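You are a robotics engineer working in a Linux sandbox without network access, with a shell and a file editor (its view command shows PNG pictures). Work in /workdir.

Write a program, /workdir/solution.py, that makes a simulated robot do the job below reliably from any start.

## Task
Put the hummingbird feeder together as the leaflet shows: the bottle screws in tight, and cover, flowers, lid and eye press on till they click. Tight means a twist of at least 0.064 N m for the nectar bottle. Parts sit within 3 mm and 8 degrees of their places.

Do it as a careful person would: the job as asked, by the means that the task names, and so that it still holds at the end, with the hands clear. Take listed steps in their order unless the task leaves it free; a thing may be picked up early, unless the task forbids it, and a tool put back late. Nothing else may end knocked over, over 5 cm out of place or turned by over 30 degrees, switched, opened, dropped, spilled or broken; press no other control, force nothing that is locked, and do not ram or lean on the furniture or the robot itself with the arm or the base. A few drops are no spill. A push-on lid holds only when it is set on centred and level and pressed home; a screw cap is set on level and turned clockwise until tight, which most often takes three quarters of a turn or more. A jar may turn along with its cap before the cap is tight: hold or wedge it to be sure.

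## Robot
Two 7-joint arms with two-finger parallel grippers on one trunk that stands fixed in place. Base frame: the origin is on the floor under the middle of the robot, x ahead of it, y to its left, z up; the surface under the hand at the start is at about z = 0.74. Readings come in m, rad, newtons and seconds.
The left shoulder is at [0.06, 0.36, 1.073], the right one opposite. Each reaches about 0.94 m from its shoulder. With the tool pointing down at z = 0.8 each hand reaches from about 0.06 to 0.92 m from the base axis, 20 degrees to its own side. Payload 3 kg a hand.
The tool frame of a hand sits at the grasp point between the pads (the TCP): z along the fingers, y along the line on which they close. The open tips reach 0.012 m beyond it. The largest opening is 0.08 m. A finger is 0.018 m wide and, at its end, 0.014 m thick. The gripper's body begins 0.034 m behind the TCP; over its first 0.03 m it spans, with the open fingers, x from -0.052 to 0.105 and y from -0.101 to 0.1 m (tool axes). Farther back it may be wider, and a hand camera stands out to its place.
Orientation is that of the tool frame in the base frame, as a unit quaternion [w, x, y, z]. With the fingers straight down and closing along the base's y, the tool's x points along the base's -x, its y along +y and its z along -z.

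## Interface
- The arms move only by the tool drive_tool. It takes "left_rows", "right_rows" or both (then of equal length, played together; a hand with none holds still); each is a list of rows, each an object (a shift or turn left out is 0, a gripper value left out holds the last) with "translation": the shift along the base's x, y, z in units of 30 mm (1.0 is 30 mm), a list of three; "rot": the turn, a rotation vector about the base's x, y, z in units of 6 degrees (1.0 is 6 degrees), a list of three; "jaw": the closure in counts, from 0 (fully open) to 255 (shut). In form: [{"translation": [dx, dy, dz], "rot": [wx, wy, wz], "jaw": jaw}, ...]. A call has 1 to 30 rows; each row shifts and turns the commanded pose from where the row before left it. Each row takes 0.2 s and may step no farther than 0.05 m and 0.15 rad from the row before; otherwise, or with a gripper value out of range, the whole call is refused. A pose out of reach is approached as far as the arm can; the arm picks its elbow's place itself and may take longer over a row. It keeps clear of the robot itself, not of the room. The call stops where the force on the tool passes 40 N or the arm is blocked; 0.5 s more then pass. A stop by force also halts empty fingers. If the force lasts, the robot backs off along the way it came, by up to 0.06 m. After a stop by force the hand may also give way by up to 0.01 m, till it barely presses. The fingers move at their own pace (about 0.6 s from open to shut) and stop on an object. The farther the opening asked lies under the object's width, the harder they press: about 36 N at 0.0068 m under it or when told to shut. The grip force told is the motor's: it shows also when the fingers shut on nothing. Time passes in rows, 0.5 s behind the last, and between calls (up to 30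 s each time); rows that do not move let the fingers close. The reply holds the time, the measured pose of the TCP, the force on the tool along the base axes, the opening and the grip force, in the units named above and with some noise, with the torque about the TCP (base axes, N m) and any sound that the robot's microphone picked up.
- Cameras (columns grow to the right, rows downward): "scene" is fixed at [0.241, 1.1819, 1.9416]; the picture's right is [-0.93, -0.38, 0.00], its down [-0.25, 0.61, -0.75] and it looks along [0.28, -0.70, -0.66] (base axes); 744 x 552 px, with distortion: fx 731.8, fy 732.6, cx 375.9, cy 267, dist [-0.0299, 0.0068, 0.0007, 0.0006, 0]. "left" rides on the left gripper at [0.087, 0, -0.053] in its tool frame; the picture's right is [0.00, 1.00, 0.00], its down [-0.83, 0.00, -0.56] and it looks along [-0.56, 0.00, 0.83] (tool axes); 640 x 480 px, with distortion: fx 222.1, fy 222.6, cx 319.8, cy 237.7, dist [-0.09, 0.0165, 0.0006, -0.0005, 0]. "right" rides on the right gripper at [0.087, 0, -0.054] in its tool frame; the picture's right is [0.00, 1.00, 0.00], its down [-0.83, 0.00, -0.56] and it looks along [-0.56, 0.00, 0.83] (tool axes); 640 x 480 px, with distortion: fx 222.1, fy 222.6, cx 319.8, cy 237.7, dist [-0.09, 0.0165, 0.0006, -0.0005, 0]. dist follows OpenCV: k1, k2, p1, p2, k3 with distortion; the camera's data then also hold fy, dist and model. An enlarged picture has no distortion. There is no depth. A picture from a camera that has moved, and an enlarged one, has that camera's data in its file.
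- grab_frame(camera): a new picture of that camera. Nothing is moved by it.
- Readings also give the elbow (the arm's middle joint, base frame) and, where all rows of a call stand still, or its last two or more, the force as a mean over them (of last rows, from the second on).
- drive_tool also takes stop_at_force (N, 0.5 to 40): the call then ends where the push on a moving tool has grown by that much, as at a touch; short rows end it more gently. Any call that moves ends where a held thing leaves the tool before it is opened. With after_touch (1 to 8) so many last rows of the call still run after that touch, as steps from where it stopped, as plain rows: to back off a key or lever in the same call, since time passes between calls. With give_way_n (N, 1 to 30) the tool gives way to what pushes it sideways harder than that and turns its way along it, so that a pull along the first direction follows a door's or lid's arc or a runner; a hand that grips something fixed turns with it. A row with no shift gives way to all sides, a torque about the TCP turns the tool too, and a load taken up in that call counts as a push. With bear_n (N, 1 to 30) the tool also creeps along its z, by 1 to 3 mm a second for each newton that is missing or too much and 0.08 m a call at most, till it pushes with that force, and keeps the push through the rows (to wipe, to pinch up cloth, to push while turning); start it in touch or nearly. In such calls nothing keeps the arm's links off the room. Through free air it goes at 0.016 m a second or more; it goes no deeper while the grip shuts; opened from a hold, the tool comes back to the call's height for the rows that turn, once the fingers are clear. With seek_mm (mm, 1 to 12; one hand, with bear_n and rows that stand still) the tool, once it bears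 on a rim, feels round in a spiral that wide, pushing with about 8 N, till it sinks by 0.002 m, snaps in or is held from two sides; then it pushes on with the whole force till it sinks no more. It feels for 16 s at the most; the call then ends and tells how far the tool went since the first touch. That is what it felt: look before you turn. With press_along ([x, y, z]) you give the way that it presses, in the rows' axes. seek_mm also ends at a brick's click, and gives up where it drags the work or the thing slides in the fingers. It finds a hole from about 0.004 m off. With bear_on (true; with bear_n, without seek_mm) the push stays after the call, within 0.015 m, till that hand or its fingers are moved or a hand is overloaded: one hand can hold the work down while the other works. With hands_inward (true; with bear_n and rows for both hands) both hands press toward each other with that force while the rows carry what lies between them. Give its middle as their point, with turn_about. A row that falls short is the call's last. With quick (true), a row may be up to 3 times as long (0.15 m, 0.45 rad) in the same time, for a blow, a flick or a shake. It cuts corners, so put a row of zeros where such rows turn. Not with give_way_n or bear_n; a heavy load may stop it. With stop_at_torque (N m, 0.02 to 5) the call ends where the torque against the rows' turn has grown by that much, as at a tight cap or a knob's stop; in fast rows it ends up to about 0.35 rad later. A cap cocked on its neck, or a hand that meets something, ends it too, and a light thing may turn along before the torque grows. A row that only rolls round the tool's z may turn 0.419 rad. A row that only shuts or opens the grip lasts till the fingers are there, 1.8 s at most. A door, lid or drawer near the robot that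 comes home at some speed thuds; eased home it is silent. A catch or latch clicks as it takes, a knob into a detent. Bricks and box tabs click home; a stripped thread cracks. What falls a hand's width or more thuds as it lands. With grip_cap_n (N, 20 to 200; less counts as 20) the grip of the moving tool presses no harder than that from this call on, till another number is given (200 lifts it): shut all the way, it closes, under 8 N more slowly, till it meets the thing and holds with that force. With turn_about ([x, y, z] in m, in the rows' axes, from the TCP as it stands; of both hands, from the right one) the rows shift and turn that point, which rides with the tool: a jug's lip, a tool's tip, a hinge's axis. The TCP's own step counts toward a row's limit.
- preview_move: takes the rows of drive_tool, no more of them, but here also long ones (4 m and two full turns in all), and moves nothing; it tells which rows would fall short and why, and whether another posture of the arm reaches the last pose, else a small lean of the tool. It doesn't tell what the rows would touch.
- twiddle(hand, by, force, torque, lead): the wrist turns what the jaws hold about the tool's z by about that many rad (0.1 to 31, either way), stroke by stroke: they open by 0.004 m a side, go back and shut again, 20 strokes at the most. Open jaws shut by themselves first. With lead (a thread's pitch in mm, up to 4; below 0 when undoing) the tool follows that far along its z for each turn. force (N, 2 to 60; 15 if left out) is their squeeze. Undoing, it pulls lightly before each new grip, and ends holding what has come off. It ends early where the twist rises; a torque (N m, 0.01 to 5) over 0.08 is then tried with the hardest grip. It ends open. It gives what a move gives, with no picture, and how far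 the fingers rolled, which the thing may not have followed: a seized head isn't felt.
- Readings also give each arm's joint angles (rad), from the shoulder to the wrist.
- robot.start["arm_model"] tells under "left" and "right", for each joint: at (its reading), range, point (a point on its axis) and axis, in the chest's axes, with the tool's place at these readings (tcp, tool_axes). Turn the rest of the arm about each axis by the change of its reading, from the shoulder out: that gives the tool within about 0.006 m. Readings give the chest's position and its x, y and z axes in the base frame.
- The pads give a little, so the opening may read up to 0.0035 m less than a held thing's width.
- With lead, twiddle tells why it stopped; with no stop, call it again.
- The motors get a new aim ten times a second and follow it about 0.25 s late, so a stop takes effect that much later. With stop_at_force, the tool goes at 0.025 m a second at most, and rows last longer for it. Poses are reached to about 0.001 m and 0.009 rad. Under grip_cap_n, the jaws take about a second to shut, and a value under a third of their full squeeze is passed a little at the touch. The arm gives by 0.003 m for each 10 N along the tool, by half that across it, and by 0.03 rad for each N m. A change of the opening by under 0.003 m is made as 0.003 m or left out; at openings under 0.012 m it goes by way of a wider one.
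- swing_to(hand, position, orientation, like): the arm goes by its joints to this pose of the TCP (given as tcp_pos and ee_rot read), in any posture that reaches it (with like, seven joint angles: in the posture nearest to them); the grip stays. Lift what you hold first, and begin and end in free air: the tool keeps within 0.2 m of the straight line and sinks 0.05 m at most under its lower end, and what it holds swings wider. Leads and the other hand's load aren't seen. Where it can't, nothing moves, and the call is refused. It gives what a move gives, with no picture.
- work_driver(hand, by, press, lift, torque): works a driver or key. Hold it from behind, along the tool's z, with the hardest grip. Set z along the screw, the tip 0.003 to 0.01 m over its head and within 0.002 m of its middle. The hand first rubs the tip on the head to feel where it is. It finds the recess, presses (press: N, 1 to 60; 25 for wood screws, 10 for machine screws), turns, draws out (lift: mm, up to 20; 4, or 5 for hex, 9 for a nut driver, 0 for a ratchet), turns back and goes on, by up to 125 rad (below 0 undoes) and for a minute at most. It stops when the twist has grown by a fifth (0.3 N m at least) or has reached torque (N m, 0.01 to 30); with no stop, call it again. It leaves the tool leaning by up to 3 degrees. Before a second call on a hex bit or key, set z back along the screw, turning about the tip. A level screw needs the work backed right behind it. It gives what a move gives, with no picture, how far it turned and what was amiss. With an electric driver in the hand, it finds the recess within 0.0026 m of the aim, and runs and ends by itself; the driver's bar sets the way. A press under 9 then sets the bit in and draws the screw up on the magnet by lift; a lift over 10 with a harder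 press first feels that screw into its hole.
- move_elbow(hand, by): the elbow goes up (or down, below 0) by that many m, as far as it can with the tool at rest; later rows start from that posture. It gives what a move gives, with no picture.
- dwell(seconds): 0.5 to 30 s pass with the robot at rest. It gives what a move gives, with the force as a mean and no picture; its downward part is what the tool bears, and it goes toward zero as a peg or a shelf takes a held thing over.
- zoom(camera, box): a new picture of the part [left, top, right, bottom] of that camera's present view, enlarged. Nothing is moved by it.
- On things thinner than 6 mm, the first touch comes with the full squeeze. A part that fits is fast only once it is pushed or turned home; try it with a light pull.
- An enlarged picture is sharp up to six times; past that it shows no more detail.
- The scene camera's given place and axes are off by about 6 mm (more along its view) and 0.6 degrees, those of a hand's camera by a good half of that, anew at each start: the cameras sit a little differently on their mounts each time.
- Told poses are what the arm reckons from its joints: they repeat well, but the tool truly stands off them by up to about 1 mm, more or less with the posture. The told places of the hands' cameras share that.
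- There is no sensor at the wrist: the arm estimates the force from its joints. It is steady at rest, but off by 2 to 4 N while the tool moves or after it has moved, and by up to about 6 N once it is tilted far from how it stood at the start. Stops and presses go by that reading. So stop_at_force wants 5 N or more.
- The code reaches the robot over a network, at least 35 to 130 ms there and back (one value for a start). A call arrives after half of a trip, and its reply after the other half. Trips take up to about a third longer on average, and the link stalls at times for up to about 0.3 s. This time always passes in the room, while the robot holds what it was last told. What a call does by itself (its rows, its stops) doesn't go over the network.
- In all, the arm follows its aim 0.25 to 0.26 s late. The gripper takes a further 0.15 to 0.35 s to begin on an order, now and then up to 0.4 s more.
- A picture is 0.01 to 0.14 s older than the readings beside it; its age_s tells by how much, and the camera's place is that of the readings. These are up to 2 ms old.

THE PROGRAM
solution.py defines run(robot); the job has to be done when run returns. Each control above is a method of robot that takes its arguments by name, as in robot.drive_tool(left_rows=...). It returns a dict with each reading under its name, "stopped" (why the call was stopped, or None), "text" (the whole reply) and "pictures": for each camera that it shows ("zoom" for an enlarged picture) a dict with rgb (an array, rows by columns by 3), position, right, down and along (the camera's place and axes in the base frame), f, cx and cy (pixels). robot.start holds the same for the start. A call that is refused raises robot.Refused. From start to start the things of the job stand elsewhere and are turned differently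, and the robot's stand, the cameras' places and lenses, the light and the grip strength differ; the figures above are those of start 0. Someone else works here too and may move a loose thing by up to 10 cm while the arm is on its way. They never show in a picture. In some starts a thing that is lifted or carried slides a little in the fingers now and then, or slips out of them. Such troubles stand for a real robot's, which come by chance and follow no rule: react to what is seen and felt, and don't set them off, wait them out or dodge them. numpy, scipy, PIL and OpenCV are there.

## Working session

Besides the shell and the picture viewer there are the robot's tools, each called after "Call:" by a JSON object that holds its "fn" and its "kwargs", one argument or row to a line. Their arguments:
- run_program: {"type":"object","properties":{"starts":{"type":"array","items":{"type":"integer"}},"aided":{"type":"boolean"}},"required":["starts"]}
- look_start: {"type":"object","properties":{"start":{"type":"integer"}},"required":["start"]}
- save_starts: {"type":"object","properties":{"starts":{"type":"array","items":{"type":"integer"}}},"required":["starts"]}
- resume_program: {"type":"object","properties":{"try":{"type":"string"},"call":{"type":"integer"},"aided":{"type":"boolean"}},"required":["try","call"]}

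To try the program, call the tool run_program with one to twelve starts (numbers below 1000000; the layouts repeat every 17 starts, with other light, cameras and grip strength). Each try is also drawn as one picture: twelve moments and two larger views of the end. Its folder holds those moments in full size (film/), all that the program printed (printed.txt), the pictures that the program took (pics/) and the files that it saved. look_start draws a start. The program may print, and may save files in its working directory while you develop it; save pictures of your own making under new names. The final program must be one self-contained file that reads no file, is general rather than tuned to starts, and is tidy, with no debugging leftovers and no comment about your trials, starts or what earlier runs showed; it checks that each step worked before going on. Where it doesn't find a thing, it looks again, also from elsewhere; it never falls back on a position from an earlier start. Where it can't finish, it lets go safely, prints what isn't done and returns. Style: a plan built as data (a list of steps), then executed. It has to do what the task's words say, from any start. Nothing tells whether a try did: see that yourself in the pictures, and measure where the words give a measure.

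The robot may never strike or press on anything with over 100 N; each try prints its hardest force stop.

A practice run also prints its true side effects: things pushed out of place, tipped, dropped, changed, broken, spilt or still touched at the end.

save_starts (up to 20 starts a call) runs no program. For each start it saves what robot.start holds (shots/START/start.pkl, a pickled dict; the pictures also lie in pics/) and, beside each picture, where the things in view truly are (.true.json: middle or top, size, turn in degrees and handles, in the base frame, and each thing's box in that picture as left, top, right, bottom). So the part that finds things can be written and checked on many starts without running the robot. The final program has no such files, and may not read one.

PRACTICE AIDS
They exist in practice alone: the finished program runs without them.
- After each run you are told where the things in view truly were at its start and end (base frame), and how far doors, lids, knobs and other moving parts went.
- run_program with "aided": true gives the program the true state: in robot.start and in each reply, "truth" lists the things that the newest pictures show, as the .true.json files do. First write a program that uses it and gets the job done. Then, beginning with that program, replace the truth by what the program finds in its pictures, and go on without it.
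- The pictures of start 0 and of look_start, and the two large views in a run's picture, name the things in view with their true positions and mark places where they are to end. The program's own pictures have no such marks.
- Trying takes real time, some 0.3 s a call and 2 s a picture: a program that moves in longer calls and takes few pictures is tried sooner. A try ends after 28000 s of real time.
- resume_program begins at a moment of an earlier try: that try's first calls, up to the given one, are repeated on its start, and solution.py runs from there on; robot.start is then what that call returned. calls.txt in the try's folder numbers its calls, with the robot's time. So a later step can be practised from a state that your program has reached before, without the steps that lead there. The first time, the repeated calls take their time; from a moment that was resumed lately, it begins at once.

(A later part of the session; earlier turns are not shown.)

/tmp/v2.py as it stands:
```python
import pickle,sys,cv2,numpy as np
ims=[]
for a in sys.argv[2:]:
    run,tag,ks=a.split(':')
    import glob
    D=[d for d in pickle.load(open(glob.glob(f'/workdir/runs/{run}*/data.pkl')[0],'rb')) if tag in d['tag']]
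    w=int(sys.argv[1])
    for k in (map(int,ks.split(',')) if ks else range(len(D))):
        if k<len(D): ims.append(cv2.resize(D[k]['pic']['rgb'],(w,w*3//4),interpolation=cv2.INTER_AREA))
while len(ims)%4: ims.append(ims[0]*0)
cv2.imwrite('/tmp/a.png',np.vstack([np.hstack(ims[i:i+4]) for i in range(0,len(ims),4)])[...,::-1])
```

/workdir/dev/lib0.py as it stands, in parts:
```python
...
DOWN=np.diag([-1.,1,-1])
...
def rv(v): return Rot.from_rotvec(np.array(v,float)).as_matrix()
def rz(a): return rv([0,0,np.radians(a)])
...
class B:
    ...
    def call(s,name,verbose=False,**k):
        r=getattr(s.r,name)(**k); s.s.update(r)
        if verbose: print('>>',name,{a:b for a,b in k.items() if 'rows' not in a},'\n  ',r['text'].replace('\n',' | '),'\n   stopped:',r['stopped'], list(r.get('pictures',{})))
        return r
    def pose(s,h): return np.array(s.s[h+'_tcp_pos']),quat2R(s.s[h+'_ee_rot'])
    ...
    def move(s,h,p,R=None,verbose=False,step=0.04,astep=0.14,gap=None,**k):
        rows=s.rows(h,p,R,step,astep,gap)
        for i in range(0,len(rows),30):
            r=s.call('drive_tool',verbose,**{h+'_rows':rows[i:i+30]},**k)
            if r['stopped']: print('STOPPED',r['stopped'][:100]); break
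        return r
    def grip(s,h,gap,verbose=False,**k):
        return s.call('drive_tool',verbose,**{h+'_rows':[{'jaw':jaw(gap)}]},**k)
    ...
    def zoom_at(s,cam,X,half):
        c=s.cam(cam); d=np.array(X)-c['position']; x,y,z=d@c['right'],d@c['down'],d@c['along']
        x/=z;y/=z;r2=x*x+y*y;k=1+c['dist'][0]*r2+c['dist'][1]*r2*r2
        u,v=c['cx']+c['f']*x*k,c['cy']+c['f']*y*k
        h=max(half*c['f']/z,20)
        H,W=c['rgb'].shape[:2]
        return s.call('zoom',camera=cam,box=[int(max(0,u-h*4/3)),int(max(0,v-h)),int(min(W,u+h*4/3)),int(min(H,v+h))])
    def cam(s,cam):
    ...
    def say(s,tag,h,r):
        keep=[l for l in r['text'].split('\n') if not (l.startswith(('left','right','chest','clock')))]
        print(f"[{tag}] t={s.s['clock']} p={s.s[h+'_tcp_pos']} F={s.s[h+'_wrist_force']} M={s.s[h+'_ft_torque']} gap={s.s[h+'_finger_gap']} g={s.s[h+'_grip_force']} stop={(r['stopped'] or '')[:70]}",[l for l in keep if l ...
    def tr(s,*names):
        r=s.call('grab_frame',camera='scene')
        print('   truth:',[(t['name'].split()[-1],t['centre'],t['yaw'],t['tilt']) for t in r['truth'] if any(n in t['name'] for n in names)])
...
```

Call:
{"fn": "resume_program", "kwargs": {
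  "try": "010_start2",
  "call": 222,
  "aided": true
}}

```text
start 2: the program ran to its end; ended at 585 s after 301 calls; force stops 1, the hardest at 68 N; side effects: feeder bottle is still touched; picture: runs/012_start2/film.png
truly, at the start (base frame, m): feeder basin middle [0.74, -0.01, 0.754], turned -90.0 degrees; float valve middle [0.618, 0.049, 0.751], turned -102.0 degrees; feeder cover middle [0.83, 0.191, 0.757], turned -83.0 degrees; feeder flower middle [0.704, 0.158, 0.752], turned 93.0 degrees; feeder flower middle [0.552, -0.259, 0.752], turned -56.0 degrees; feeder flower middle [0.569, -0.356, 0.752], turned -100.0 degrees; feeder flower middle [0.898, -0.065, 0.752], turned -48.0 degrees; feeder flower middle [0.916, -0.207, 0.752], turned -75.0 degrees; nectar bottle middle [0.553, -0.164, 0.766], turned -101.0 degrees; bottle lid middle [0.674, 0.354, 0.751], turned 24.0 degrees; hanging eye middle [0.583, -0.019, 0.747], turned 47.0 degrees; parts board middle [0.67, -0.255, 0.751], turned -90.0 degrees; parts board middle [0.82, -0.225, 0.751], turned -90.0 degrees
truly, at the end (base frame, m): feeder basin middle [0.744, -0.01, 0.754], turned -147.0 degrees; float valve middle [0.744, -0.009, 0.755], turned -158.0 degrees; feeder cover middle [0.744, -0.01, 0.777], turned -140.0 degrees; feeder flower middle [0.754, 0.032, 0.775], turned 36.0 degrees; feeder flower middle [0.552, -0.259, 0.752], turned -56.0 degrees; feeder flower middle [0.569, -0.356, 0.752], turned -100.0 degrees; feeder flower middle [0.898, -0.065, 0.752], turned -48.0 degrees; feeder flower middle [0.916, -0.207, 0.752], turned -75.0 degrees; nectar bottle middle [0.744, -0.01, 0.836], turned -156.0 degrees; bottle lid middle [0.674, 0.354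, 0.751], turned 24.0 degrees; hanging eye middle [0.583, -0.019, 0.747], turned 47.0 degrees; parts board middle [0.82, -0.225, 0.751], turned -90.0 degrees; parts board middle [0.67, -0.255, 0.751], turned -90.0 degrees; leaflet middle [1.069, -0.011, 0.873], turned -84.0 degrees
[open] t=244.0 p=[0.7422, -0.01, 0.8802] F=[0.1, 0.3, 0.5] M=[-0.08, -0.11, 0.03] gap=0.06 g=0.0 stop= [] []
(-51.0, -93.0, 42.0, [0.742, -0.011, 0.837]) Mz=0.160+-0.008 F=[-0.3, -0.2, 4.5] yaw=-141.9
3 None None (-56.0, -93.0, 37.0, [0.742, -0.011, 0.837]) Mz=-0.021+-0.006 F=[0.0, -0.4, 2.6] yaw=-147.7
3 None None (-62.0, -93.0, 31.0, [0.742, -0.011, 0.836]) Mz=-0.026+-0.005 F=[-0.4, -0.3, 3.2] yaw=-153.7
3 None None (-68.0, -93.0, 25.0, [0.742, -0.01, 0.836]) Mz=-0.018+-0.010 F=[-0.5, -1.0, 2.0] yaw=-159.6
3 None None (-74.0, -93.0, 19.0, [0.742, -0.01, 0.836]) Mz=0.132+-0.009 F=[0.2, 0.8, 2.4] yaw=-165.6
3 None None (-80.0, -93.0, 13.0, [0.742, -0.01, 0.836]) Mz=0.088+-0.011 F=[1.0, -0.4, 3.2] yaw=-171.9
3 None None (-86.0, -93.0, 7.0, [0.742, -0.01, 0.836]) Mz=0.112+-0.015 F=[0.8, -1.4, 2.6] yaw=-177.8
3 None None (-93.0, -96.0, 3.0, [0.742, -0.01, 0.836]) Mz=0.024+-0.010 F=[0.3, -0.9, 3.7] yaw=176.0
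6 None None (-98.0, -97.0, -1.0, [0.742, -0.01, 0.836]) Mz=0.003+-0.018 F=[0.6, -0.8, 5.7] yaw=170.4
6 None None (-104.0, -102.0, -2.0, [0.742, -0.01, 0.836]) Mz=0.117+-0.013 F=[0.6, -0.9, 5.9] yaw=164.4
10 None None (-110.0, -103.0, -7.0, [0.743, -0.01, 0.836]) Mz=0.115+-0.021 F=[-0.9, -0.8, 9.4] yaw=158.1
10 None None (-116.0, -107.0, -9.0, [0.743, -0.01, 0.836]) Mz=0.103+-0.024 F=[0.4, -0.9, 10.6] yaw=152.2
15 None None (-122.0, -113.0, -9.0, [0.743, -0.009, 0.836]) Mz=0.138+-0.036 F=[0.3, -1.7, 14.6] yaw=146.5
15 None None (-128.0, -119.0, -9.0, [0.743, -0.01, 0.836]) Mz=0.039+-0.032 F=[1.0, -1.5, 15.2] yaw=140.4
20 None None (-134.0, -125.0, -9.0, [0.744, -0.01, 0.836]) Mz=0.084+-0.056 F=[-0.3, -0.7, 18.6] yaw=134.1
20 None None (-139.0, -130.0, -9.0, [0.744, -0.01, 0.836]) Mz=0.170+-0.071 F=[0.3, 0.2, 20.8] yaw=128.3
25 None None (-145.0, -136.0, -9.0, [0.744, -0.01, 0.836]) Mz=0.101+-0.071 F=[1.6, -0.8, 23.6] yaw=122.4
25 None None (-151.0, -142.0, -9.0, [0.744, -0.009, 0.836]) Mz=0.154+-0.068 F=[0.1, -0.3, 24.6] yaw=116.4
30 None None (-155.0, -146.0, -9.0, [0.744, -0.009, 0.836]) Mz=0.099+-0.055 F=[-0.8, -1.4, 29.2] yaw=110.4
30 None None (-156.0, -147.0, -9.0, [0.744, -0.009, 0.836]) Mz=0.067+-0.049 F=[0.3, 0.2, 29.1] yaw=104.1
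[open] t=571.2 p=[0.742, -0.0102, 0.86] F=[0.5, 0.8, 4.6] M=[-0.07, 0.04, 0.15] gap=0.0603 g=0.0 stop=stopped in row 1 (right hand): the force on the tool passed its limit  ['stops so far: 1, the hardest at 68 N'] ['stops so far']
(-156.0, -147.0, -9.0, [0.744, -0.01, 0.836]) Mz=0.148+-0.006 F=[0.8, 0.7, 4.5] yaw=104.1
```

```bash
cd /workdir; cat runs/012_start2/printed.txt | cut -c1-200
```

```text
[open] t=244.0 p=[0.7422, -0.01, 0.8802] F=[0.1, 0.3, 0.5] M=[-0.08, -0.11, 0.03] gap=0.06 g=0.0 stop= [] []
(-51.0, -93.0, 42.0, [0.742, -0.011, 0.837]) Mz=0.160+-0.008 F=[-0.3, -0.2, 4.5] yaw=-141.9
3 None None (-56.0, -93.0, 37.0, [0.742, -0.011, 0.837]) Mz=-0.021+-0.006 F=[0.0, -0.4, 2.6] yaw=-147.7
3 None None (-62.0, -93.0, 31.0, [0.742, -0.011, 0.836]) Mz=-0.026+-0.005 F=[-0.4, -0.3, 3.2] yaw=-153.7
3 None None (-68.0, -93.0, 25.0, [0.742, -0.01, 0.836]) Mz=-0.018+-0.010 F=[-0.5, -1.0, 2.0] yaw=-159.6
3 None None (-74.0, -93.0, 19.0, [0.742, -0.01, 0.836]) Mz=0.132+-0.009 F=[0.2, 0.8, 2.4] yaw=-165.6
3 None None (-80.0, -93.0, 13.0, [0.742, -0.01, 0.836]) Mz=0.088+-0.011 F=[1.0, -0.4, 3.2] yaw=-171.9
3 None None (-86.0, -93.0, 7.0, [0.742, -0.01, 0.836]) Mz=0.112+-0.015 F=[0.8, -1.4, 2.6] yaw=-177.8
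3 None None (-93.0, -96.0, 3.0, [0.742, -0.01, 0.836]) Mz=0.024+-0.010 F=[0.3, -0.9, 3.7] yaw=176.0
6 None None (-98.0, -97.0, -1.0, [0.742, -0.01, 0.836]) Mz=0.003+-0.018 F=[0.6, -0.8, 5.7] yaw=170.4
6 None None (-104.0, -102.0, -2.0, [0.742, -0.01, 0.836]) Mz=0.117+-0.013 F=[0.6, -0.9, 5.9] yaw=164.4
10 None None (-110.0, -103.0, -7.0, [0.743, -0.01, 0.836]) Mz=0.115+-0.021 F=[-0.9, -0.8, 9.4] yaw=158.1
10 None None (-116.0, -107.0, -9.0, [0.743, -0.01, 0.836]) Mz=0.103+-0.024 F=[0.4, -0.9, 10.6] yaw=152.2
15 None None (-122.0, -113.0, -9.0, [0.743, -0.009, 0.836]) Mz=0.138+-0.036 F=[0.3, -1.7, 14.6] yaw=146.5
15 None None (-128.0, -119.0, -9.0, [0.743, -0.01, 0.836]) Mz=0.039+-0.032 F=[1.0, -1.5, 15.2] yaw=140.4
20 None None (-134.0, -125.0, -9.0, [0.744, -0.01, 0.836]) Mz=0.084+-0.056 F=[-0.3, -0.7, 18.6] yaw=134.1
20 None None (-139.0, -130.0, -9.0, [0.744, -0.01, 0.836]) Mz=0.170+-0.071 F=[0.3, 0.2, 20.8] yaw=128.3
25 None None (-145.0, -136.0, -9.0, [0.744, -0.01, 0.836]) Mz=0.101+-0.071 F=[1.6, -0.8, 23.6] yaw=122.4
25 None None (-151.0, -142.0, -9.0, [0.744, -0.009, 0.836]) Mz=0.154+-0.068 F=[0.1, -0.3, 24.6] yaw=116.4
30 None None (-155.0, -146.0, -9.0, [0.744, -0.009, 0.836]) Mz=0.099+-0.055 F=[-0.8, -1.4, 29.2] yaw=110.4
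30 None None (-156.0, -147.0, -9.0, [0.744, -0.009, 0.836]) Mz=0.067+-0.049 F=[0.3, 0.2, 29.1] yaw=104.1
[open] t=571.2 p=[0.742, -0.0102, 0.86] F=[0.5, 0.8, 4.6] M=[-0.07, 0.04, 0.15] gap=0.0603 g=0.0 stop=stopped in row 1 (right hand): the force on the tool passed its limit  ['stops so far: 1, the hard
(-156.0, -147.0, -9.0, [0.744, -0.01, 0.836]) Mz=0.148+-0.006 F=[0.8, 0.7, 4.5] yaw=104.1
```

```bash
cd /workdir; cat > dev/e11.py <<'E'
def run(robot):
    b=B(robot); b.cam('left'); h='right'; Z=np.array([0,0,1.]); data=[]
    def rel():
        T={t['name']:t for t in b.call('grab_frame',camera='scene')['truth']}
        return T['nectar bottle']['yaw'],T['feeder basin']['yaw'],(T['nectar bottle']['yaw']-T['feeder basin']['yaw']+180)%360-180,T['nectar bottle']['centre']
    def tq(n=3):
        R=[b.call('dwell',seconds=0.5) for _ in range(n)]; M=[r['right_ft_torque'][2] for r in R]
        return f'Mz={np.mean(M):.3f} F={b.s["right_wrist_force"]} L={b.s["left_wrist_force"]} yaw={np.degrees(np.arctan2(*b.pose(h)[1][1::-1,0])):.1f}'
    b.say('open',h,b.grip(h,0.06))
    for k in range(3): b.call('drive_tool',right_rows=[{'rot':[0,0,3]}]*5)
    b.grip(h,0)
    b.call('drive_tool',right_rows=[{'rot':[0,0,-2]}]*13+[{}]*2,bear_n=5); print(rel(),tq())
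    b.say('open',h,b.grip(h,0.06))
    b.call('drive_tool',right_rows=[{'rot':[0,0,3]}]*8); b.grip(h,0)
    a=np.radians(132); d=np.array([np.cos(a),np.sin(a),0]); f=np.array([0.742,-0.0105,0.785])+d*0.045
    R=rz(132-180)@rv([0,np.radians(-32),0])@DOWN; print(R[:,2],R[:,0])
    b.move('left',[0.62,0.2,0.9],R,gap=0.04); b.move('left',f-R[:,2]*0.05,R,stop_at_force=8); b.say('at','left',b.move('left',f+Z*0.004,R,stop_at_force=8)); b.say('hold','left',b.grip('left',0))
    print(rel(),tq())
    for k in range(30):
        r=b.call('drive_tool',right_rows=[{'rot':[0,0,-0.5]}]); print(r.get('heard'),r['stopped'],rel(),tq())
E
cat dev/lib0.py dev/e11.py > solution.py
```

```text
(no output)
```

Call:
{"fn": "resume_program", "kwargs": {
  "try": "010_start2",
  "call": 222,
  "aided": true
}}

```text
start 2: the program ran to its end; ended at 415 s after 173 calls; force stops 0; side effects: feeder flower0 is still touched; feeder bottle is still touched; picture: runs/013_start2/film.png
truly, at the start (base frame, m): feeder basin middle [0.74, -0.01, 0.754], turned -90.0 degrees; float valve middle [0.618, 0.049, 0.751], turned -102.0 degrees; feeder cover middle [0.83, 0.191, 0.757], turned -83.0 degrees; feeder flower middle [0.704, 0.158, 0.752], turned 93.0 degrees; feeder flower middle [0.552, -0.259, 0.752], turned -56.0 degrees; feeder flower middle [0.569, -0.356, 0.752], turned -100.0 degrees; feeder flower middle [0.898, -0.065, 0.752], turned -48.0 degrees; feeder flower middle [0.916, -0.207, 0.752], turned -75.0 degrees; nectar bottle middle [0.553, -0.164, 0.766], turned -101.0 degrees; bottle lid middle [0.674, 0.354, 0.751], turned 24.0 degrees; hanging eye middle [0.583, -0.019, 0.747], turned 47.0 degrees; parts board middle [0.67, -0.255, 0.751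], turned -90.0 degrees; parts board middle [0.82, -0.225, 0.751], turned -90.0 degrees
truly, at the end (base frame, m): feeder basin middle [0.734, -0.018, 0.754], turned -112.0 degrees; float valve middle [0.734, -0.017, 0.756], turned -123.0 degrees; feeder cover middle [0.735, -0.018, 0.778], turned -104.0 degrees; feeder flower middle [0.719, 0.022, 0.776], turned 71.0 degrees; feeder flower middle [0.552, -0.259, 0.752], turned -56.0 degrees; feeder flower middle [0.569, -0.356, 0.752], turned -100.0 degrees; feeder flower middle [0.898, -0.065, 0.752], turned -48.0 degrees; feeder flower middle [0.916, -0.207, 0.752], turned -75.0 degrees; nectar bottle middle [0.735, -0.018, 0.837], turned -121.0 degrees; bottle lid middle [0.674, 0.354, 0.751], turned 24.0 degrees; hanging eye middle [0.583, -0.019, 0.747], turned 47.0 degrees; parts board middle [0.82, -0.225, 0.751], turned -90.0 degrees; parts board middle [0.67, -0.255, 0.751], turned -90.0 degrees; leaflet middle [1.069, -0.011, 0.873], turned -84.0 degrees
 None (-89.0, -92.0, 3.0, [0.742, -0.011, 0.836]) Mz=0.180 F=[2.4, -2.1, 1.3] L=[-2.7, 1.4, 3.3] yaw=-36.7
None None (-92.0, -92.0, 0.0, [0.742, -0.011, 0.836]) Mz=0.190 F=[2.5, -1.8, 2.0] L=[-3.1, 1.5, 3.4] yaw=-39.7
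None None (-95.0, -92.0, -3.0, [0.742, -0.011, 0.836]) Mz=0.183 F=[2.3, -3.0, 0.7] L=[-3.0, 1.6, 3.5] yaw=-42.7
None None (-98.0, -92.0, -6.0, [0.742, -0.011, 0.836]) Mz=0.227 F=[2.2, -4.1, 2.7] L=[-2.4, 1.6, 3.7] yaw=-45.5
None None (-101.0, -92.0, -9.0, [0.742, -0.011, 0.836]) Mz=0.167 F=[2.2, -4.5, 2.3] L=[-2.6, 1.5, 3.7] yaw=-48.4
None None (-103.0, -94.0, -9.0, [0.741, -0.011, 0.836]) Mz=0.577 F=[-0.4, -5.5, 2.0] L=[-1.0, 1.8, 3.4] yaw=-50.8
None None (-106.0, -97.0, -9.0, [0.741, -0.011, 0.836]) Mz=0.607 F=[-1.3, -4.9, 3.8] L=[1.8, 3.4, 2.6] yaw=-54.0
None None (-109.0, -100.0, -9.0, [0.74, -0.011, 0.836]) Mz=0.700 F=[-3.6, -6.8, 3.4] L=[2.9, 4.8, 3.1] yaw=-56.7
None None (-109.0, -100.0, -9.0, [0.74, -0.011, 0.837]) Mz=0.493 F=[0.0, -7.4, 2.9] L=[1.3, 5.4, 2.4] yaw=-60.3
None None (-108.0, -99.0, -9.0, [0.74, -0.012, 0.836]) Mz=0.400 F=[-2.0, -7.3, 4.7] L=[2.8, 5.4, 1.0] yaw=-63.3
None None (-110.0, -101.0, -9.0, [0.74, -0.011, 0.837]) Mz=0.823 F=[-3.2, -7.2, 5.3] L=[4.9, 6.6, 0.8] yaw=-65.5
None None (-113.0, -104.0, -9.0, [0.74, -0.011, 0.837]) Mz=0.810 F=[-5.4, -7.2, 4.6] L=[5.8, 4.6, 1.5] yaw=-68.4
None None (-116.0, -106.0, -10.0, [0.739, -0.011, 0.837]) Mz=0.943 F=[-7.8, -7.9, 5.5] L=[6.8, 6.1, 2.3] yaw=-70.9
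None None (-118.0, -109.0, -9.0, [0.738, -0.012, 0.837]) Mz=1.217 F=[-9.7, -8.1, 6.6] L=[9.3, 7.0, 2.2] yaw=-74.0
None None (-121.0, -112.0, -9.0, [0.737, -0.012, 0.838]) Mz=1.170 F=[-10.9, -9.3, 7.8] L=[10.2, 6.9, 1.8] yaw=-76.9
None None (-122.0, -112.0, -10.0, [0.738, -0.013, 0.838]) Mz=1.107 F=[-11.2, -8.0, 8.3] L=[12.0, 6.9, 2.5] yaw=-80.2
None None (-121.0, -112.0, -9.0, [0.737, -0.014, 0.837]) Mz=0.920 F=[-9.4, -6.5, 7.4] L=[11.8, 6.6, 2.6] yaw=-83.3
None None (-122.0, -113.0, -9.0, [0.737, -0.014, 0.837]) Mz=1.053 F=[-11.1, -5.7, 8.2] L=[12.4, 5.3, 2.5] yaw=-86.3
None None (-121.0, -112.0, -9.0, [0.737, -0.015, 0.838]) Mz=0.910 F=[-11.2, -4.5, 8.0] L=[11.9, 3.1, 3.5] yaw=-89.5
None None (-121.0, -112.0, -9.0, [0.737, -0.016, 0.837]) Mz=0.747 F=[-9.7, -4.1, 7.1] L=[10.6, 1.6, 3.8] yaw=-92.6
None None (-120.0, -111.0, -9.0, [0.736, -0.018, 0.837]) Mz=0.383 F=[-9.0, -2.0, 5.2] L=[8.9, -0.3, 3.0] yaw=-96.2
None None (-121.0, -112.0, -9.0, [0.736, -0.018, 0.837]) Mz=0.570 F=[-10.1, -3.3, 6.0] L=[10.8, 0.9, 2.2] yaw=-98.8
```

```bash
cd /workdir; head -12 runs/013_start2/printed.txt | cut -c1-200
```

```text
[open] t=243.5 p=[0.7422, -0.01, 0.8801] F=[0.1, 0.4, 0.5] M=[-0.1, -0.11, 0.04] gap=0.06 g=0.0 stop= [] []
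(-63.0, -91.0, 28.0, [0.742, -0.01, 0.836]) Mz=0.120 F=[0.1, -0.8, 4.2] L=[-0.6, 1.3, -0.8] yaw=-153.9
[open] t=259.1 p=[0.7418, -0.0105, 0.8735] F=[0.3, -1.1, 0.8] M=[-0.05, -0.09, 0.2] gap=0.06 g=0.0 stop= [] []
[ 0.3545852  -0.39380676 -0.8480481 ] [-0.56745494  0.63022255 -0.52991926]
[at] t=276.3 p=[0.7122, 0.0234, 0.7908] F=[-3.2, 1.2, 2.9] M=[0.16, 0.13, -0.09] gap=0.0396 g=0.1 stop= [] []
[hold] t=277.5 p=[0.712, 0.0232, 0.7908] F=[-2.5, 1.7, 3.7] M=[0.13, 0.18, -0.11] gap=0.0228 g=31.9 stop= [] []
(-63.0, -91.0, 28.0, [0.742, -0.011, 0.837]) Mz=0.023 F=[2.3, -3.9, 1.7] L=[-2.4, 1.6, 3.7] yaw=-9.8
None None (-66.0, -91.0, 25.0, [0.742, -0.011, 0.836]) Mz=0.080 F=[1.4, -2.9, 3.1] L=[-2.1, 1.3, 3.4] yaw=-12.7
None None (-68.0, -92.0, 24.0, [0.742, -0.011, 0.836]) Mz=0.123 F=[1.9, -3.9, 1.1] L=[-2.6, 1.8, 3.3] yaw=-15.5
None None (-72.0, -92.0, 20.0, [0.742, -0.011, 0.836]) Mz=0.130 F=[1.9, -3.9, -0.4] L=[-2.8, 2.3, 3.4] yaw=-18.6
None None (-74.0, -92.0, 18.0, [0.742, -0.011, 0.836]) Mz=0.063 F=[2.4, -3.7, -0.3] L=[-3.3, 2.5, 3.3] yaw=-21.7
None None (-77.0, -92.0, 15.0, [0.742, -0.011, 0.836]) Mz=0.133 F=[2.5, -3.1, 1.7] L=[-3.4, 2.4, 3.3] yaw=-24.7
```

```bash
cd /workdir; cat > dev/e12.py <<'E'
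def run(robot):
    b=B(robot); b.cam('left'); h='right'; Z=np.array([0,0,1.]); data=[]
    def rel():
        T={t['name']:t for t in b.call('grab_frame',camera='scene')['truth']}
        return T['feeder basin']['yaw'],(T['nectar bottle']['yaw']-T['feeder basin']['yaw']+180)%360-180,T['nectar bottle']['centre']
    def tq():
        return f'Mz={b.s["right_ft_torque"][2]:.3f} F={b.s["right_wrist_force"]} z={b.s["right_tcp_pos"][2]} yaw={np.degrees(np.arctan2(*b.pose(h)[1][1::-1,0])):.1f}'
    def back(n):
        b.call('drive_tool',right_rows=[{}]*5,bear_n=1); print('   unloaded',tq())
        b.grip(h,0.06); print('   open',tq()); b.call('drive_tool',right_rows=[{'rot':[0,0,3]}]*n); b.grip(h,0)
    b.grip(h,0.06); b.call('drive_tool',right_rows=[{'rot':[0,0,3]}]*15); b.grip(h,0)
    for f,t in [(15,0.1),(15,0.15),(15,0.2),(15,0.3),(15,0.2),(15,0.15),None,(15,0.2),(15,0.3),(15,0.4),(20,0.2),(20,0.3),(20,0.4),None,(20,0.5),(20,0.6),(10,0.2),(10,0.3)][:] if False else []: pass
    for ft in [(15,0.1),(15,0.15),(15,0.2),(15,0.3),(15,0.2),(15,0.15),None,(15,0.2),(15,0.3),(15,0.4),(20,0.2),(20,0.3),(20,0.4),None,(20,0.5),(20,0.6),(10,0.2),(10,0.3)]:
        if ft is None:
            y=np.degrees(np.arctan2(*b.pose(h)[1][1::-1,0])); back(int(((0-y)%360)//18)); continue
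        f,t=ft
        r=b.call('drive_tool',right_rows=[{}]*5+[{'rot':[0,0,-1]}]*7,bear_n=f,stop_at_torque=t); print(f,t,r.get('heard'),(r['stopped'] or '')[:90],rel(),tq())
E
cat dev/lib0.py dev/e12.py > solution.py
```

```text
(no output)
```

Call:
{"fn": "resume_program", "kwargs": {
  "try": "010_start2",
  "call": 222,
  "aided": true
}}

```text
start 2: the program ran to its end; ended at 319 s after 45 calls; force stops 0; side effects: feeder bottle is still touched; picture: runs/014_start2/film.png
truly, at the start (base frame, m): feeder basin middle [0.74, -0.01, 0.754], turned -90.0 degrees; float valve middle [0.618, 0.049, 0.751], turned -102.0 degrees; feeder cover middle [0.83, 0.191, 0.757], turned -83.0 degrees; feeder flower middle [0.704, 0.158, 0.752], turned 93.0 degrees; feeder flower middle [0.552, -0.259, 0.752], turned -56.0 degrees; feeder flower middle [0.569, -0.356, 0.752], turned -100.0 degrees; feeder flower middle [0.898, -0.065, 0.752], turned -48.0 degrees; feeder flower middle [0.916, -0.207, 0.752], turned -75.0 degrees; nectar bottle middle [0.553, -0.164, 0.766], turned -101.0 degrees; bottle lid middle [0.674, 0.354, 0.751], turned 24.0 degrees; hanging eye middle [0.583, -0.019, 0.747], turned 47.0 degrees; parts board middle [0.67, -0.255, 0.751], turned -90.0 degrees; parts board middle [0.82, -0.225, 0.751], turned -90.0 degrees
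truly, at the end (base frame, m): feeder basin middle [0.747, -0.009, 0.754], turned -127.0 degrees; float valve middle [0.747, -0.008, 0.755], turned -137.0 degrees; feeder cover middle [0.747, -0.009, 0.777], turned -119.0 degrees; feeder flower middle [0.742, 0.034, 0.775], turned 56.0 degrees; feeder flower middle [0.552, -0.259, 0.752], turned -56.0 degrees; feeder flower middle [0.569, -0.356, 0.752], turned -100.0 degrees; feeder flower middle [0.898, -0.065, 0.752], turned -48.0 degrees; feeder flower middle [0.916, -0.207, 0.752], turned -75.0 degrees; nectar bottle middle [0.747, -0.009, 0.836], turned -136.0 degrees; bottle lid middle [0.674, 0.354, 0.751], turned 24.0 degrees; hanging eye middle [0.583, -0.019, 0.747], turned 47.0 degrees; parts board middle [0.82, -0.225, 0.751], turned -90.0 degrees; parts board middle [0.67, -0.255, 0.751], turned -90.0 degrees; leaflet middle [1.069, -0.011, 0.873], turned -84.0 degrees
15 0.1 None  (-91.0, 143.0, [0.742, -0.01, 0.837]) Mz=0.020 F=[-1.8, -0.8, 15.1] z=0.8771 yaw=-39.9
15 0.15 None  (-91.0, 101.0, [0.743, -0.01, 0.837]) Mz=0.020 F=[-3.5, -1.4, 14.5] z=0.8766 yaw=-81.6
15 0.2 None  (-91.0, 59.0, [0.743, -0.01, 0.837]) Mz=-0.020 F=[-1.8, 0.3, 13.4] z=0.8762 yaw=-123.8
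15 0.3 None  (-91.0, 17.0, [0.743, -0.01, 0.836]) Mz=-0.010 F=[-2.0, -1.1, 14.6] z=0.876 yaw=-165.8
15 0.2 None stopped in row 12 (right hand): the torque grew by the amount asked; the commanded pose is (-94.0, -8.0, [0.744, -0.011, 0.836]) Mz=0.050 F=[-0.8, -0.3, 2.0] z=0.8758 yaw=166.2
15 0.15 None stopped in row 8 (right hand): the torque grew by the amount asked; the commanded pose is  (-104.0, -9.0, [0.745, -0.009, 0.836]) Mz=-0.030 F=[0.2, -1.1, 1.2] z=0.8758 yaw=155.3
   unloaded Mz=-0.020 F=[0.6, -0.5, 0.4] z=0.8758 yaw=155.2
   open Mz=-0.040 F=[0.2, -0.8, -0.1] z=0.8758 yaw=155.2
15 0.2 None stopped in row 8 (right hand): the torque grew by the amount asked; the commanded pose is  (-116.0, -9.0, [0.745, -0.008, 0.836]) Mz=0.130 F=[0.3, 0.4, 1.4] z=0.8758 yaw=-18.6
15 0.3 None  (-158.0, -9.0, [0.748, -0.009, 0.836]) Mz=0.340 F=[3.1, -0.9, 14.0] z=0.8755 yaw=-60.4
15 0.4 None  (160.0, -9.0, [0.748, -0.008, 0.836]) Mz=0.330 F=[-0.6, -3.4, 16.5] z=0.8753 yaw=-102.3
20 0.2 None  (120.0, -9.0, [0.748, -0.008, 0.836]) Mz=0.270 F=[0.4, -2.2, 20.2] z=0.8753 yaw=-144.4
20 0.3 None  (78.0, -9.0, [0.748, -0.008, 0.836]) Mz=0.370 F=[-0.5, -2.0, 20.4] z=0.8752 yaw=173.6
20 0.4 None  (36.0, -9.0, [0.748, -0.009, 0.836]) Mz=0.350 F=[1.1, -4.2, 18.8] z=0.8752 yaw=131.8
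   unloaded Mz=-0.020 F=[1.9, -3.3, 1.5] z=0.8753 yaw=131.2
   open Mz=0.030 F=[0.8, -2.0, 1.0] z=0.8743 yaw=131.2
20 0.5 None  (0.0, -9.0, [0.748, -0.007, 0.836]) Mz=0.370 F=[0.3, -1.5, 20.2] z=0.8711 yaw=-54.0
20 0.6 None  (-42.0, -9.0, [0.748, -0.008, 0.836]) Mz=0.300 F=[0.1, -2.7, 22.6] z=0.8713 yaw=-96.2
10 0.2 None  (-84.0, -9.0, [0.747, -0.008, 0.836]) Mz=0.110 F=[0.4, -1.5, 10.8] z=0.8712 yaw=-138.5
10 0.3 None  (-127.0, -9.0, [0.747, -0.009, 0.836]) Mz=0.180 F=[1.7, -0.6, 9.7] z=0.8713 yaw=179.3
```

```bash
cd /workdir; head -6 runs/014_start2/printed.txt | cut -c1-250
```

```text
15 0.1 None  (-91.0, 143.0, [0.742, -0.01, 0.837]) Mz=0.020 F=[-1.8, -0.8, 15.1] z=0.8771 yaw=-39.9
15 0.15 None  (-91.0, 101.0, [0.743, -0.01, 0.837]) Mz=0.020 F=[-3.5, -1.4, 14.5] z=0.8766 yaw=-81.6
15 0.2 None  (-91.0, 59.0, [0.743, -0.01, 0.837]) Mz=-0.020 F=[-1.8, 0.3, 13.4] z=0.8762 yaw=-123.8
15 0.3 None  (-91.0, 17.0, [0.743, -0.01, 0.836]) Mz=-0.010 F=[-2.0, -1.1, 14.6] z=0.876 yaw=-165.8
15 0.2 None stopped in row 12 (right hand): the torque grew by the amount asked; the commanded pose is (-94.0, -8.0, [0.744, -0.011, 0.836]) Mz=0.050 F=[-0.8, -0.3, 2.0] z=0.8758 yaw=166.2
15 0.15 None stopped in row 8 (right hand): the torque grew by the amount asked; the commanded pose is  (-104.0, -9.0, [0.745, -0.009, 0.836]) Mz=-0.030 F=[0.2, -1.1, 1.2] z=0.8758 yaw=155.3
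```

```bash
cd /workdir; tail -1 runs/014_start2/calls.txt; cat > dev/e13.py <<'E'
def run(robot):
    b=B(robot); b.cam('left'); h='right'; Z=np.array([0,0,1.]); data=[]
    def keep(tag,h,r,X=None):
        data.append(dict(tag=tag,hand=h,pic=r['pictures']['zoom'],tcp=b.s[h+'_tcp_pos'],rot=b.s[h+'_ee_rot'],gap=b.s[h+'_finger_gap'],X=X))
    def snap(tag,h,X,half):
        b.call('dwell',seconds=0.5); keep(tag,h,b.zoom_at(h,X,half),X)
    b.call('drive_tool',right_rows=[{}]*5,bear_n=1); b.grip(h,0.07); p,R=b.pose(h); b.move(h,p+Z*0.07)
    b.move(h,[0.6,-0.3,0.95],rz(-90)@DOWN)
    top=np.array([0.747,-0.009,0.894])
    b.move(h,top+[0,-0.15,0.03],rz(90)@rv([0,np.radians(-30),0])@DOWN) if False else None
    b.move(h,[0.6,-0.3,0.95],DOWN); b.move(h,[0.66,-0.2,0.91],rz(66)@DOWN); b.move(h,[0.68,-0.16,0.87],rz(66)@rv([0,np.radians(-25),0])@DOWN)
    snap('standing bottle',h,top-Z*0.06,0.08)
    h='left'; l=np.array([0.674,0.354,0.74])
    b.move(h,l+Z*0.1,DOWN,gap=0.08); b.move(h,l+Z*0.021); b.say('grip lid',h,b.grip(h,0)); b.move(h,l+Z*0.21); b.move(h,top+Z*0.05)
    snap('lid side','right',top+Z*0.02,0.04); snap('held lid',h,top+Z*0.01,0.05)
    b.say('lid down',h,b.move(h,top+Z*0.005,step=0.002,stop_at_force=5)); b.tr('lid','basin'); snap('lid side','right',top+Z*0.0,0.04)
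    p,_=b.pose(h)
    for f in (10,15,20,25):
        r=b.move(h,p-Z*0.014,step=0.002,stop_at_force=f); b.say(f'lid {f}',h,r); b.tr('lid','basin')
        if r.get('heard'): break
    snap('lid side','right',top+Z*0.0,0.04)
    b.say('open',h,b.grip(h,0.07)); b.move(h,top+Z*0.08); b.tr('lid','basin')
    e=np.array([0.583,-0.019,0.747]); n=np.array([np.cos(np.radians(137)),np.sin(np.radians(137)),0])
    b.move(h,[0.6,0.3,0.95]); b.move('right',[0.6,-0.3,0.95],DOWN)
    R0=rz(137+180)@DOWN; R=rv(np.cross(Z,n)*-np.radians(35))@R0
    g=e+n*0.0065; g[2]=0.756; h='right'
    b.move(h,g+Z*0.1,R,gap=0.04); b.say('at eye',h,b.move(h,g,R,stop_at_force=6)); b.say('grip eye',h,b.grip(h,0)); b.move(h,g+Z*0.05); b.tr('eye'); snap('held eye',h,g+Z*0.045,0.03)
    pickle.dump(data,open('data.pkl','wb'))
E
cat dev/lib0.py dev/e13.py > solution.py
```

```text
267 319.3 s grab_frame
```

Call:
{"fn": "resume_program", "kwargs": {
  "try": "014_start2",
  "call": 267,
  "aided": true
}}

```text
start 2: the program ran to its end; ended at 381 s after 44 calls; force stops 0; side effects: feeder eye is still touched; picture: runs/015_start2/film.png
truly, at the start (base frame, m): feeder basin middle [0.74, -0.01, 0.754], turned -90.0 degrees; float valve middle [0.618, 0.049, 0.751], turned -102.0 degrees; feeder cover middle [0.83, 0.191, 0.757], turned -83.0 degrees; feeder flower middle [0.704, 0.158, 0.752], turned 93.0 degrees; feeder flower middle [0.552, -0.259, 0.752], turned -56.0 degrees; feeder flower middle [0.569, -0.356, 0.752], turned -100.0 degrees; feeder flower middle [0.898, -0.065, 0.752], turned -48.0 degrees; feeder flower middle [0.916, -0.207, 0.752], turned -75.0 degrees; nectar bottle middle [0.553, -0.164, 0.766], turned -101.0 degrees; bottle lid middle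 [0.674, 0.354, 0.751], turned 24.0 degrees; hanging eye middle [0.583, -0.019, 0.747], turned 47.0 degrees; parts board middle [0.67, -0.255, 0.751], turned -90.0 degrees; parts board middle [0.82, -0.225, 0.751], turned -90.0 degrees
truly, at the end (base frame, m): feeder basin middle [0.748, -0.009, 0.754], turned -127.0 degrees; feeder cover middle [0.748, -0.009, 0.777], turned -119.0 degrees; feeder flower middle [0.743, 0.033, 0.775], turned 56.0 degrees; feeder flower middle [0.552, -0.259, 0.752], turned -56.0 degrees; feeder flower middle [0.569, -0.356, 0.752], turned -100.0 degrees; feeder flower middle [0.898, -0.065, 0.752], turned -48.0 degrees; feeder flower middle [0.916, -0.207, 0.752], turned -75.0 degrees; nectar bottle middle [0.748, -0.009, 0.836], turned -136.0 degrees; hanging eye middle [0.583, -0.019, 0.797], turned 47.0 degrees; parts board middle [0.67, -0.255, 0.751], turned -90.0 degrees; parts board middle [0.82, -0.225, 0.751], turned -90.0 degrees
[grip lid] t=341.4 p=[0.674, 0.3541, 0.7606] F=[0.1, 0.3, 0.4] M=[0.17, 0.07, -0.03] gap=0.0528 g=32.4 stop= [] []
STOPPED stopped in row 19 (left hand): the force on the tool changed by as much as was asked; the commanded 
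[lid down] t=352.8 p=[0.7473, -0.0089, 0.9135] F=[-0.3, -0.1, 1.4] M=[0.18, 0.09, 0.03] gap=0.0528 g=31.9 stop=stopped in row 19 (left hand): the force on the tool changed by as muc [] []
   truth: [('basin', [0.746, -0.008, 0.754], -127.0, 0), ('lid', [0.747, -0.009, 0.904], 24.0, 0)]
STOPPED stopped in row 8 (left hand): the force on the tool changed by as much as was asked; the commanded p
[lid 10] t=356.6 p=[0.7474, -0.0095, 0.9081] F=[-0.1, 0.2, 0.8] M=[0.09, 0.18, -0.04] gap=0.0528 g=31.9 stop=stopped in row 8 (left hand): the force on the tool changed by as much [] []
   truth: [('basin', [0.747, -0.009, 0.754], -127.0, 0), ('lid', [0.747, -0.01, 0.899], 24.0, 0)]
[lid 15] t=358.4 p=[0.7476, -0.0093, 0.9076] F=[-1.7, -0.1, 12.7] M=[0.17, 0.23, -0.09] gap=0.0528 g=32.2 stop= [] []
   truth: [('basin', [0.747, -0.009, 0.754], -127.0, 0), ('lid', [0.748, -0.009, 0.899], 24.0, 0)]
[lid 20] t=360.2 p=[0.7477, -0.0099, 0.9068] F=[-3.5, -0.1, 21.5] M=[0.22, 0.22, -0.15] gap=0.0528 g=31.7 stop= ['heard: snap'] ['heard']
   truth: [('basin', [0.747, -0.01, 0.754], -127.0, 0), ('lid', [0.748, -0.01, 0.898], 24.0, 0)]
[open] t=363.7 p=[0.7476, -0.0094, 0.9068] F=[0.7, -0.2, -0.6] M=[0.11, 0.09, -0.2] gap=0.0699 g=0.1 stop= [] []
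   truth: [('basin', [0.748, -0.009, 0.754], -127.0, 0), ('lid', [0.748, -0.009, 0.898], 24.0, 0)]
[at eye] t=376.8 p=[0.5784, -0.0151, 0.7561] F=[1.3, -2.2, 1.3] M=[0.11, 0.06, -0.04] gap=0.0402 g=0.1 stop= [] []
[grip eye] t=378.1 p=[0.5785, -0.0151, 0.7562] F=[1.4, -2.2, 1.2] M=[0.12, 0.04, -0.04] gap=0.0138 g=32.1 stop= [] []
   truth: [('eye', [0.583, -0.019, 0.797], 47.0, 100)]
```

```bash
cd /workdir; python3 /tmp/v2.py 480 015::
```

```text
(no output)
```

View /tmp/a.png

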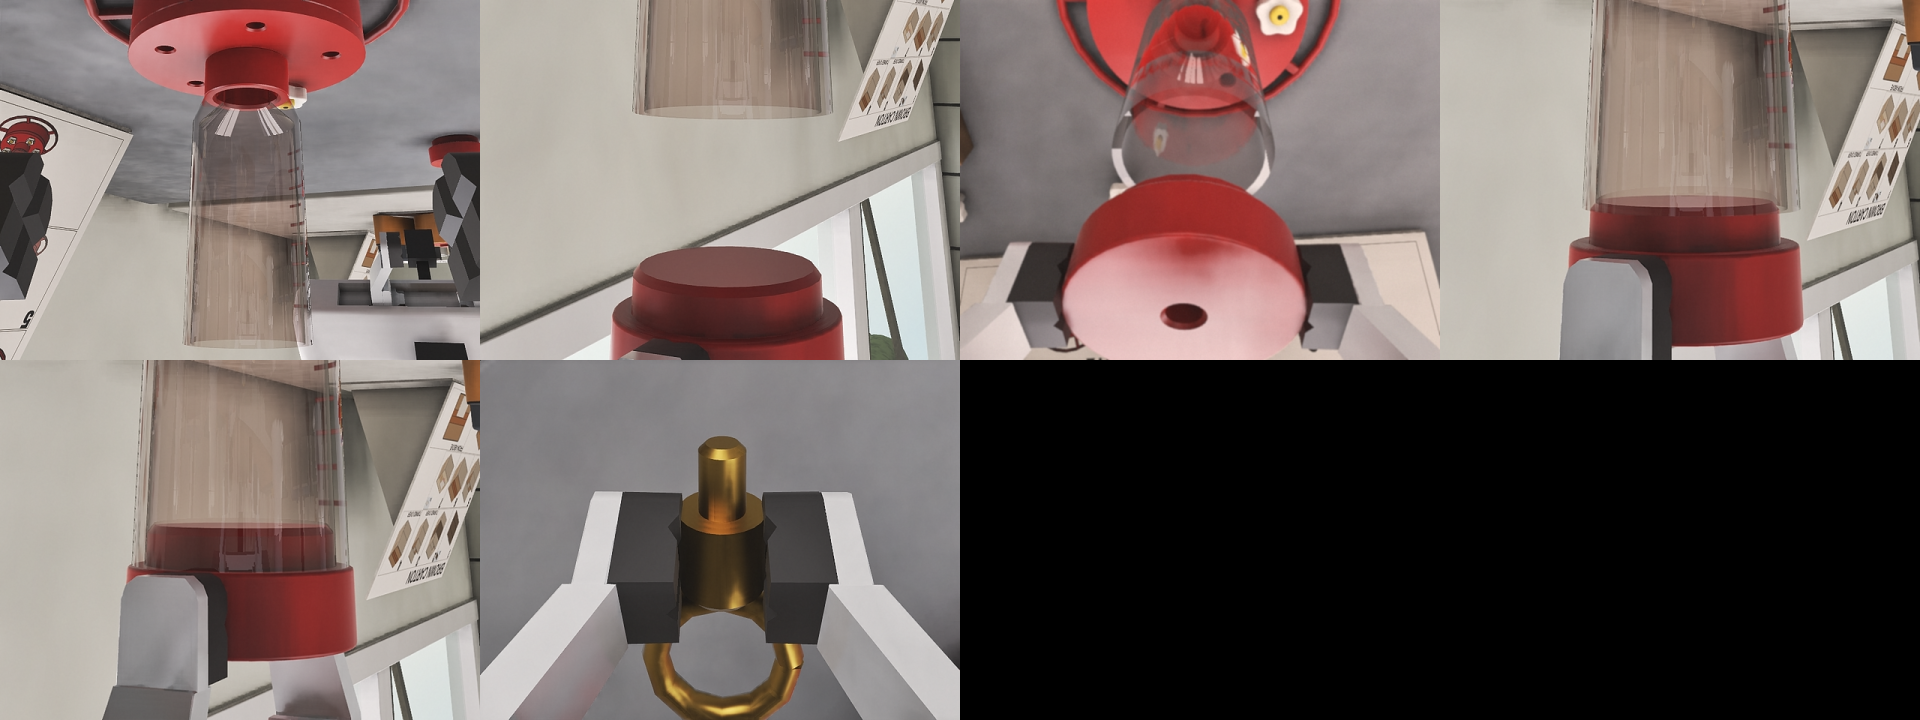

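```bash
cd /workdir; tail -1 runs/015_start2/calls.txt; cat > dev/e14.py <<'E'
def run(robot):
    b=B(robot); b.cam('left'); h='right'; Z=np.array([0,0,1.]); data=[]
    def keep(tag,h,r,X=None):
        data.append(dict(tag=tag,hand=h,pic=r['pictures']['zoom'],tcp=b.s[h+'_tcp_pos'],rot=b.s[h+'_ee_rot'],gap=b.s[h+'_finger_gap'],X=X))
    def snap(tag,h,X,half):
        b.call('dwell',seconds=0.5); keep(tag,h,b.zoom_at(h,X,half),X)
    p,R=b.pose(h); Re=rz(47)@rv([np.radians(100.6),0,0]); tip=np.array([0.583,-0.019,0.7969])-Re[:,2]*0.0275
    tip_t=R.T@(tip-p); ax_t=R.T@Re[:,2]; print(tip_t,ax_t)
    top=np.array([0.748,-0.0095,0.909])
    b.move(h,[0.58,-0.12,0.98])
    b.move(h,[0.58,-0.12,0.98],rz(50)@rv([0,np.radians(35),0])@DOWN)
    b.move(h,[0.62,-0.12,0.98],rz(50)@rv([0,np.radians(-20),0])@DOWN)
    R=rz(50)@rv([0,np.radians(-65.6),0])@DOWN; print(R@ax_t)
    b.move(h,top+Z*0.03-R@tip_t,R); b.move(h,top+Z*0.006-R@tip_t,R); snap('eye in',h,top,0.03)
    b.move('left',[0.70,0.15,0.93],rz(-80)@rv([0,np.radians(-25),0])@DOWN); snap('eye side','left',top+Z*0.02,0.04)
    b.say('eye down',h,b.move(h,top-Z*0.012-R@tip_t,step=0.002,stop_at_force=5)); snap('eye side','left',top+Z*0.02,0.04); b.tr('eye')
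    b.say('open',h,b.grip(h,0.04)); p,_=b.pose(h); b.move(h,p-R[:,2]*0.05+Z*0.01); snap('eye side','left',top+Z*0.02,0.04); b.tr('eye')
    b.move(h,top+Z*0.09,rz(0)@DOWN,gap=0)
    for f in (5,10,15,20,25):
        r=b.move(h,top+Z*0.045,step=0.002,stop_at_force=f); b.say(f'eye {f}',h,r); b.tr('eye','basin')
        if r.get('heard'): break
    snap('eye side','left',top+Z*0.02,0.04)
    b.move(h,top+Z*0.1)
    pickle.dump(data,open('data.pkl','wb'))
E
cat dev/lib0.py dev/e14.py > solution.py
```

```text
311 380.5 s zoom
```

Call:
{"fn": "resume_program", "kwargs": {
  "try": "015_start2",
  "call": 311,
  "aided": true
}}

```text
start 2: the program ran to its end; ended at 420 s after 34 calls; force stops 0; side effects: none; picture: runs/016_start2/film.png
truly, at the start (base frame, m): feeder basin middle [0.74, -0.01, 0.754], turned -90.0 degrees; float valve middle [0.618, 0.049, 0.751], turned -102.0 degrees; feeder cover middle [0.83, 0.191, 0.757], turned -83.0 degrees; feeder flower middle [0.704, 0.158, 0.752], turned 93.0 degrees; feeder flower middle [0.552, -0.259, 0.752], turned -56.0 degrees; feeder flower middle [0.569, -0.356, 0.752], turned -100.0 degrees; feeder flower middle [0.898, -0.065, 0.752], turned -48.0 degrees; feeder flower middle [0.916, -0.207, 0.752], turned -75.0 degrees; nectar bottle middle [0.553, -0.164, 0.766], turned -101.0 degrees; bottle lid middle [0.674, 0.354, 0.751], turned 24.0 degrees; hanging eye middle [0.583, -0.019, 0.747], turned 47.0 degrees; parts board middle [0.67, -0.255, 0.751], turned -90.0 degrees; parts board middle [0.82, -0.225, 0.751], turned -90.0 degrees
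truly, at the end (base frame, m): feeder basin middle [0.748, -0.009, 0.754], turned -127.0 degrees; float valve middle [0.748, -0.009, 0.755], turned -137.0 degrees; feeder cover middle [0.748, -0.009, 0.777], turned -119.0 degrees; feeder flower middle [0.743, 0.033, 0.775], turned 56.0 degrees; feeder flower middle [0.552, -0.259, 0.752], turned -56.0 degrees; feeder flower middle [0.569, -0.356, 0.752], turned -100.0 degrees; feeder flower middle [0.898, -0.065, 0.752], turned -48.0 degrees; feeder flower middle [0.916, -0.207, 0.752], turned -75.0 degrees; nectar bottle middle [0.748, -0.009, 0.836], turned -136.0 degrees; bottle lid middle [0.748, -0.009, 0.898], turned 24.0 degrees; hanging eye middle [0.748, -0.009, 0.925], turned 147.0 degrees; parts board middle [0.82, -0.225, 0.751], turned -90.0 degrees; parts board middle [0.67, -0.255, 0.751], turned -90.0 degrees; leaflet middle [1.069, -0.011, 0.873], turned -84.0 degrees
[0.01495089 0.0001769  0.01528016] [-0.9106833  -0.00152932 -0.4131024 ]
[ 1.17261751e-03 -9.81732097e-04  9.99998831e-01]
STOPPED stopped in row 8 (right hand): the force on the tool changed by as much as was asked; the commanded 
[eye down] t=398.5 p=[0.7431, -0.0156, 0.9257] F=[-1.5, -2.5, -0.7] M=[-0.03, -0.2, -0.14] gap=0.0138 g=32.3 stop=stopped in row 8 (right hand): the force on the tool changed by as muc [] []
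   truth: [('eye', [0.748, -0.009, 0.935], 144.0, 0)]
[open] t=401.3 p=[0.7431, -0.0155, 0.9268] F=[-1.0, -2.5, -0.4] M=[-0.01, -0.17, -0.04] gap=0.0396 g=0.0 stop= [] []
   truth: [('eye', [0.747, -0.009, 0.926], 147.0, 0)]
STOPPED stopped in row 20 (right hand): the force on the tool changed by as much as was asked; the commanded
[eye 5] t=411.6 p=[0.7479, -0.0091, 0.9654] F=[-0.1, -1.8, 2.3] M=[0.24, -0.07, 0.15] gap=0.0 g=25.2 stop=stopped in row 20 (right hand): the force on the tool changed by as mu [] []
   truth: [('basin', [0.748, -0.009, 0.754], -127.0, 0), ('eye', [0.748, -0.009, 0.926], 147.0, 0)]
STOPPED stopped in row 6 (right hand): the force on the tool changed by as much as was asked; the commanded 
[eye 10] t=413.7 p=[0.7483, -0.0092, 0.9651] F=[0.6, -0.6, 4.3] M=[0.08, 0.0, -0.01] gap=0.0 g=25.2 stop=stopped in row 6 (right hand): the force on the tool changed by as muc [] []
   truth: [('basin', [0.748, -0.009, 0.754], -127.0, 0), ('eye', [0.748, -0.01, 0.926], 147.0, 0)]
[eye 15] t=415.6 p=[0.7488, -0.0092, 0.9646] F=[-0.9, -0.1, 18.1] M=[-0.1, -0.09, 0.02] gap=0.0 g=25.1 stop= [] []
   truth: [('basin', [0.748, -0.009, 0.754], -127.0, 0), ('eye', [0.748, -0.01, 0.926], 147.0, 0)]
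[eye 20] t=417.8 p=[0.7487, -0.0085, 0.9635] F=[-1.4, -1.7, 30.9] M=[-0.07, -0.01, 0.02] gap=0.0 g=24.7 stop= ['heard: snap'] ['heard']
   truth: [('basin', [0.748, -0.009, 0.754], -127.0, 0), ('eye', [0.748, -0.009, 0.925], 147.0, 0)]
```

```bash
cd /workdir; python3 /tmp/v2.py 400 016::
```

```text
(no output)
```

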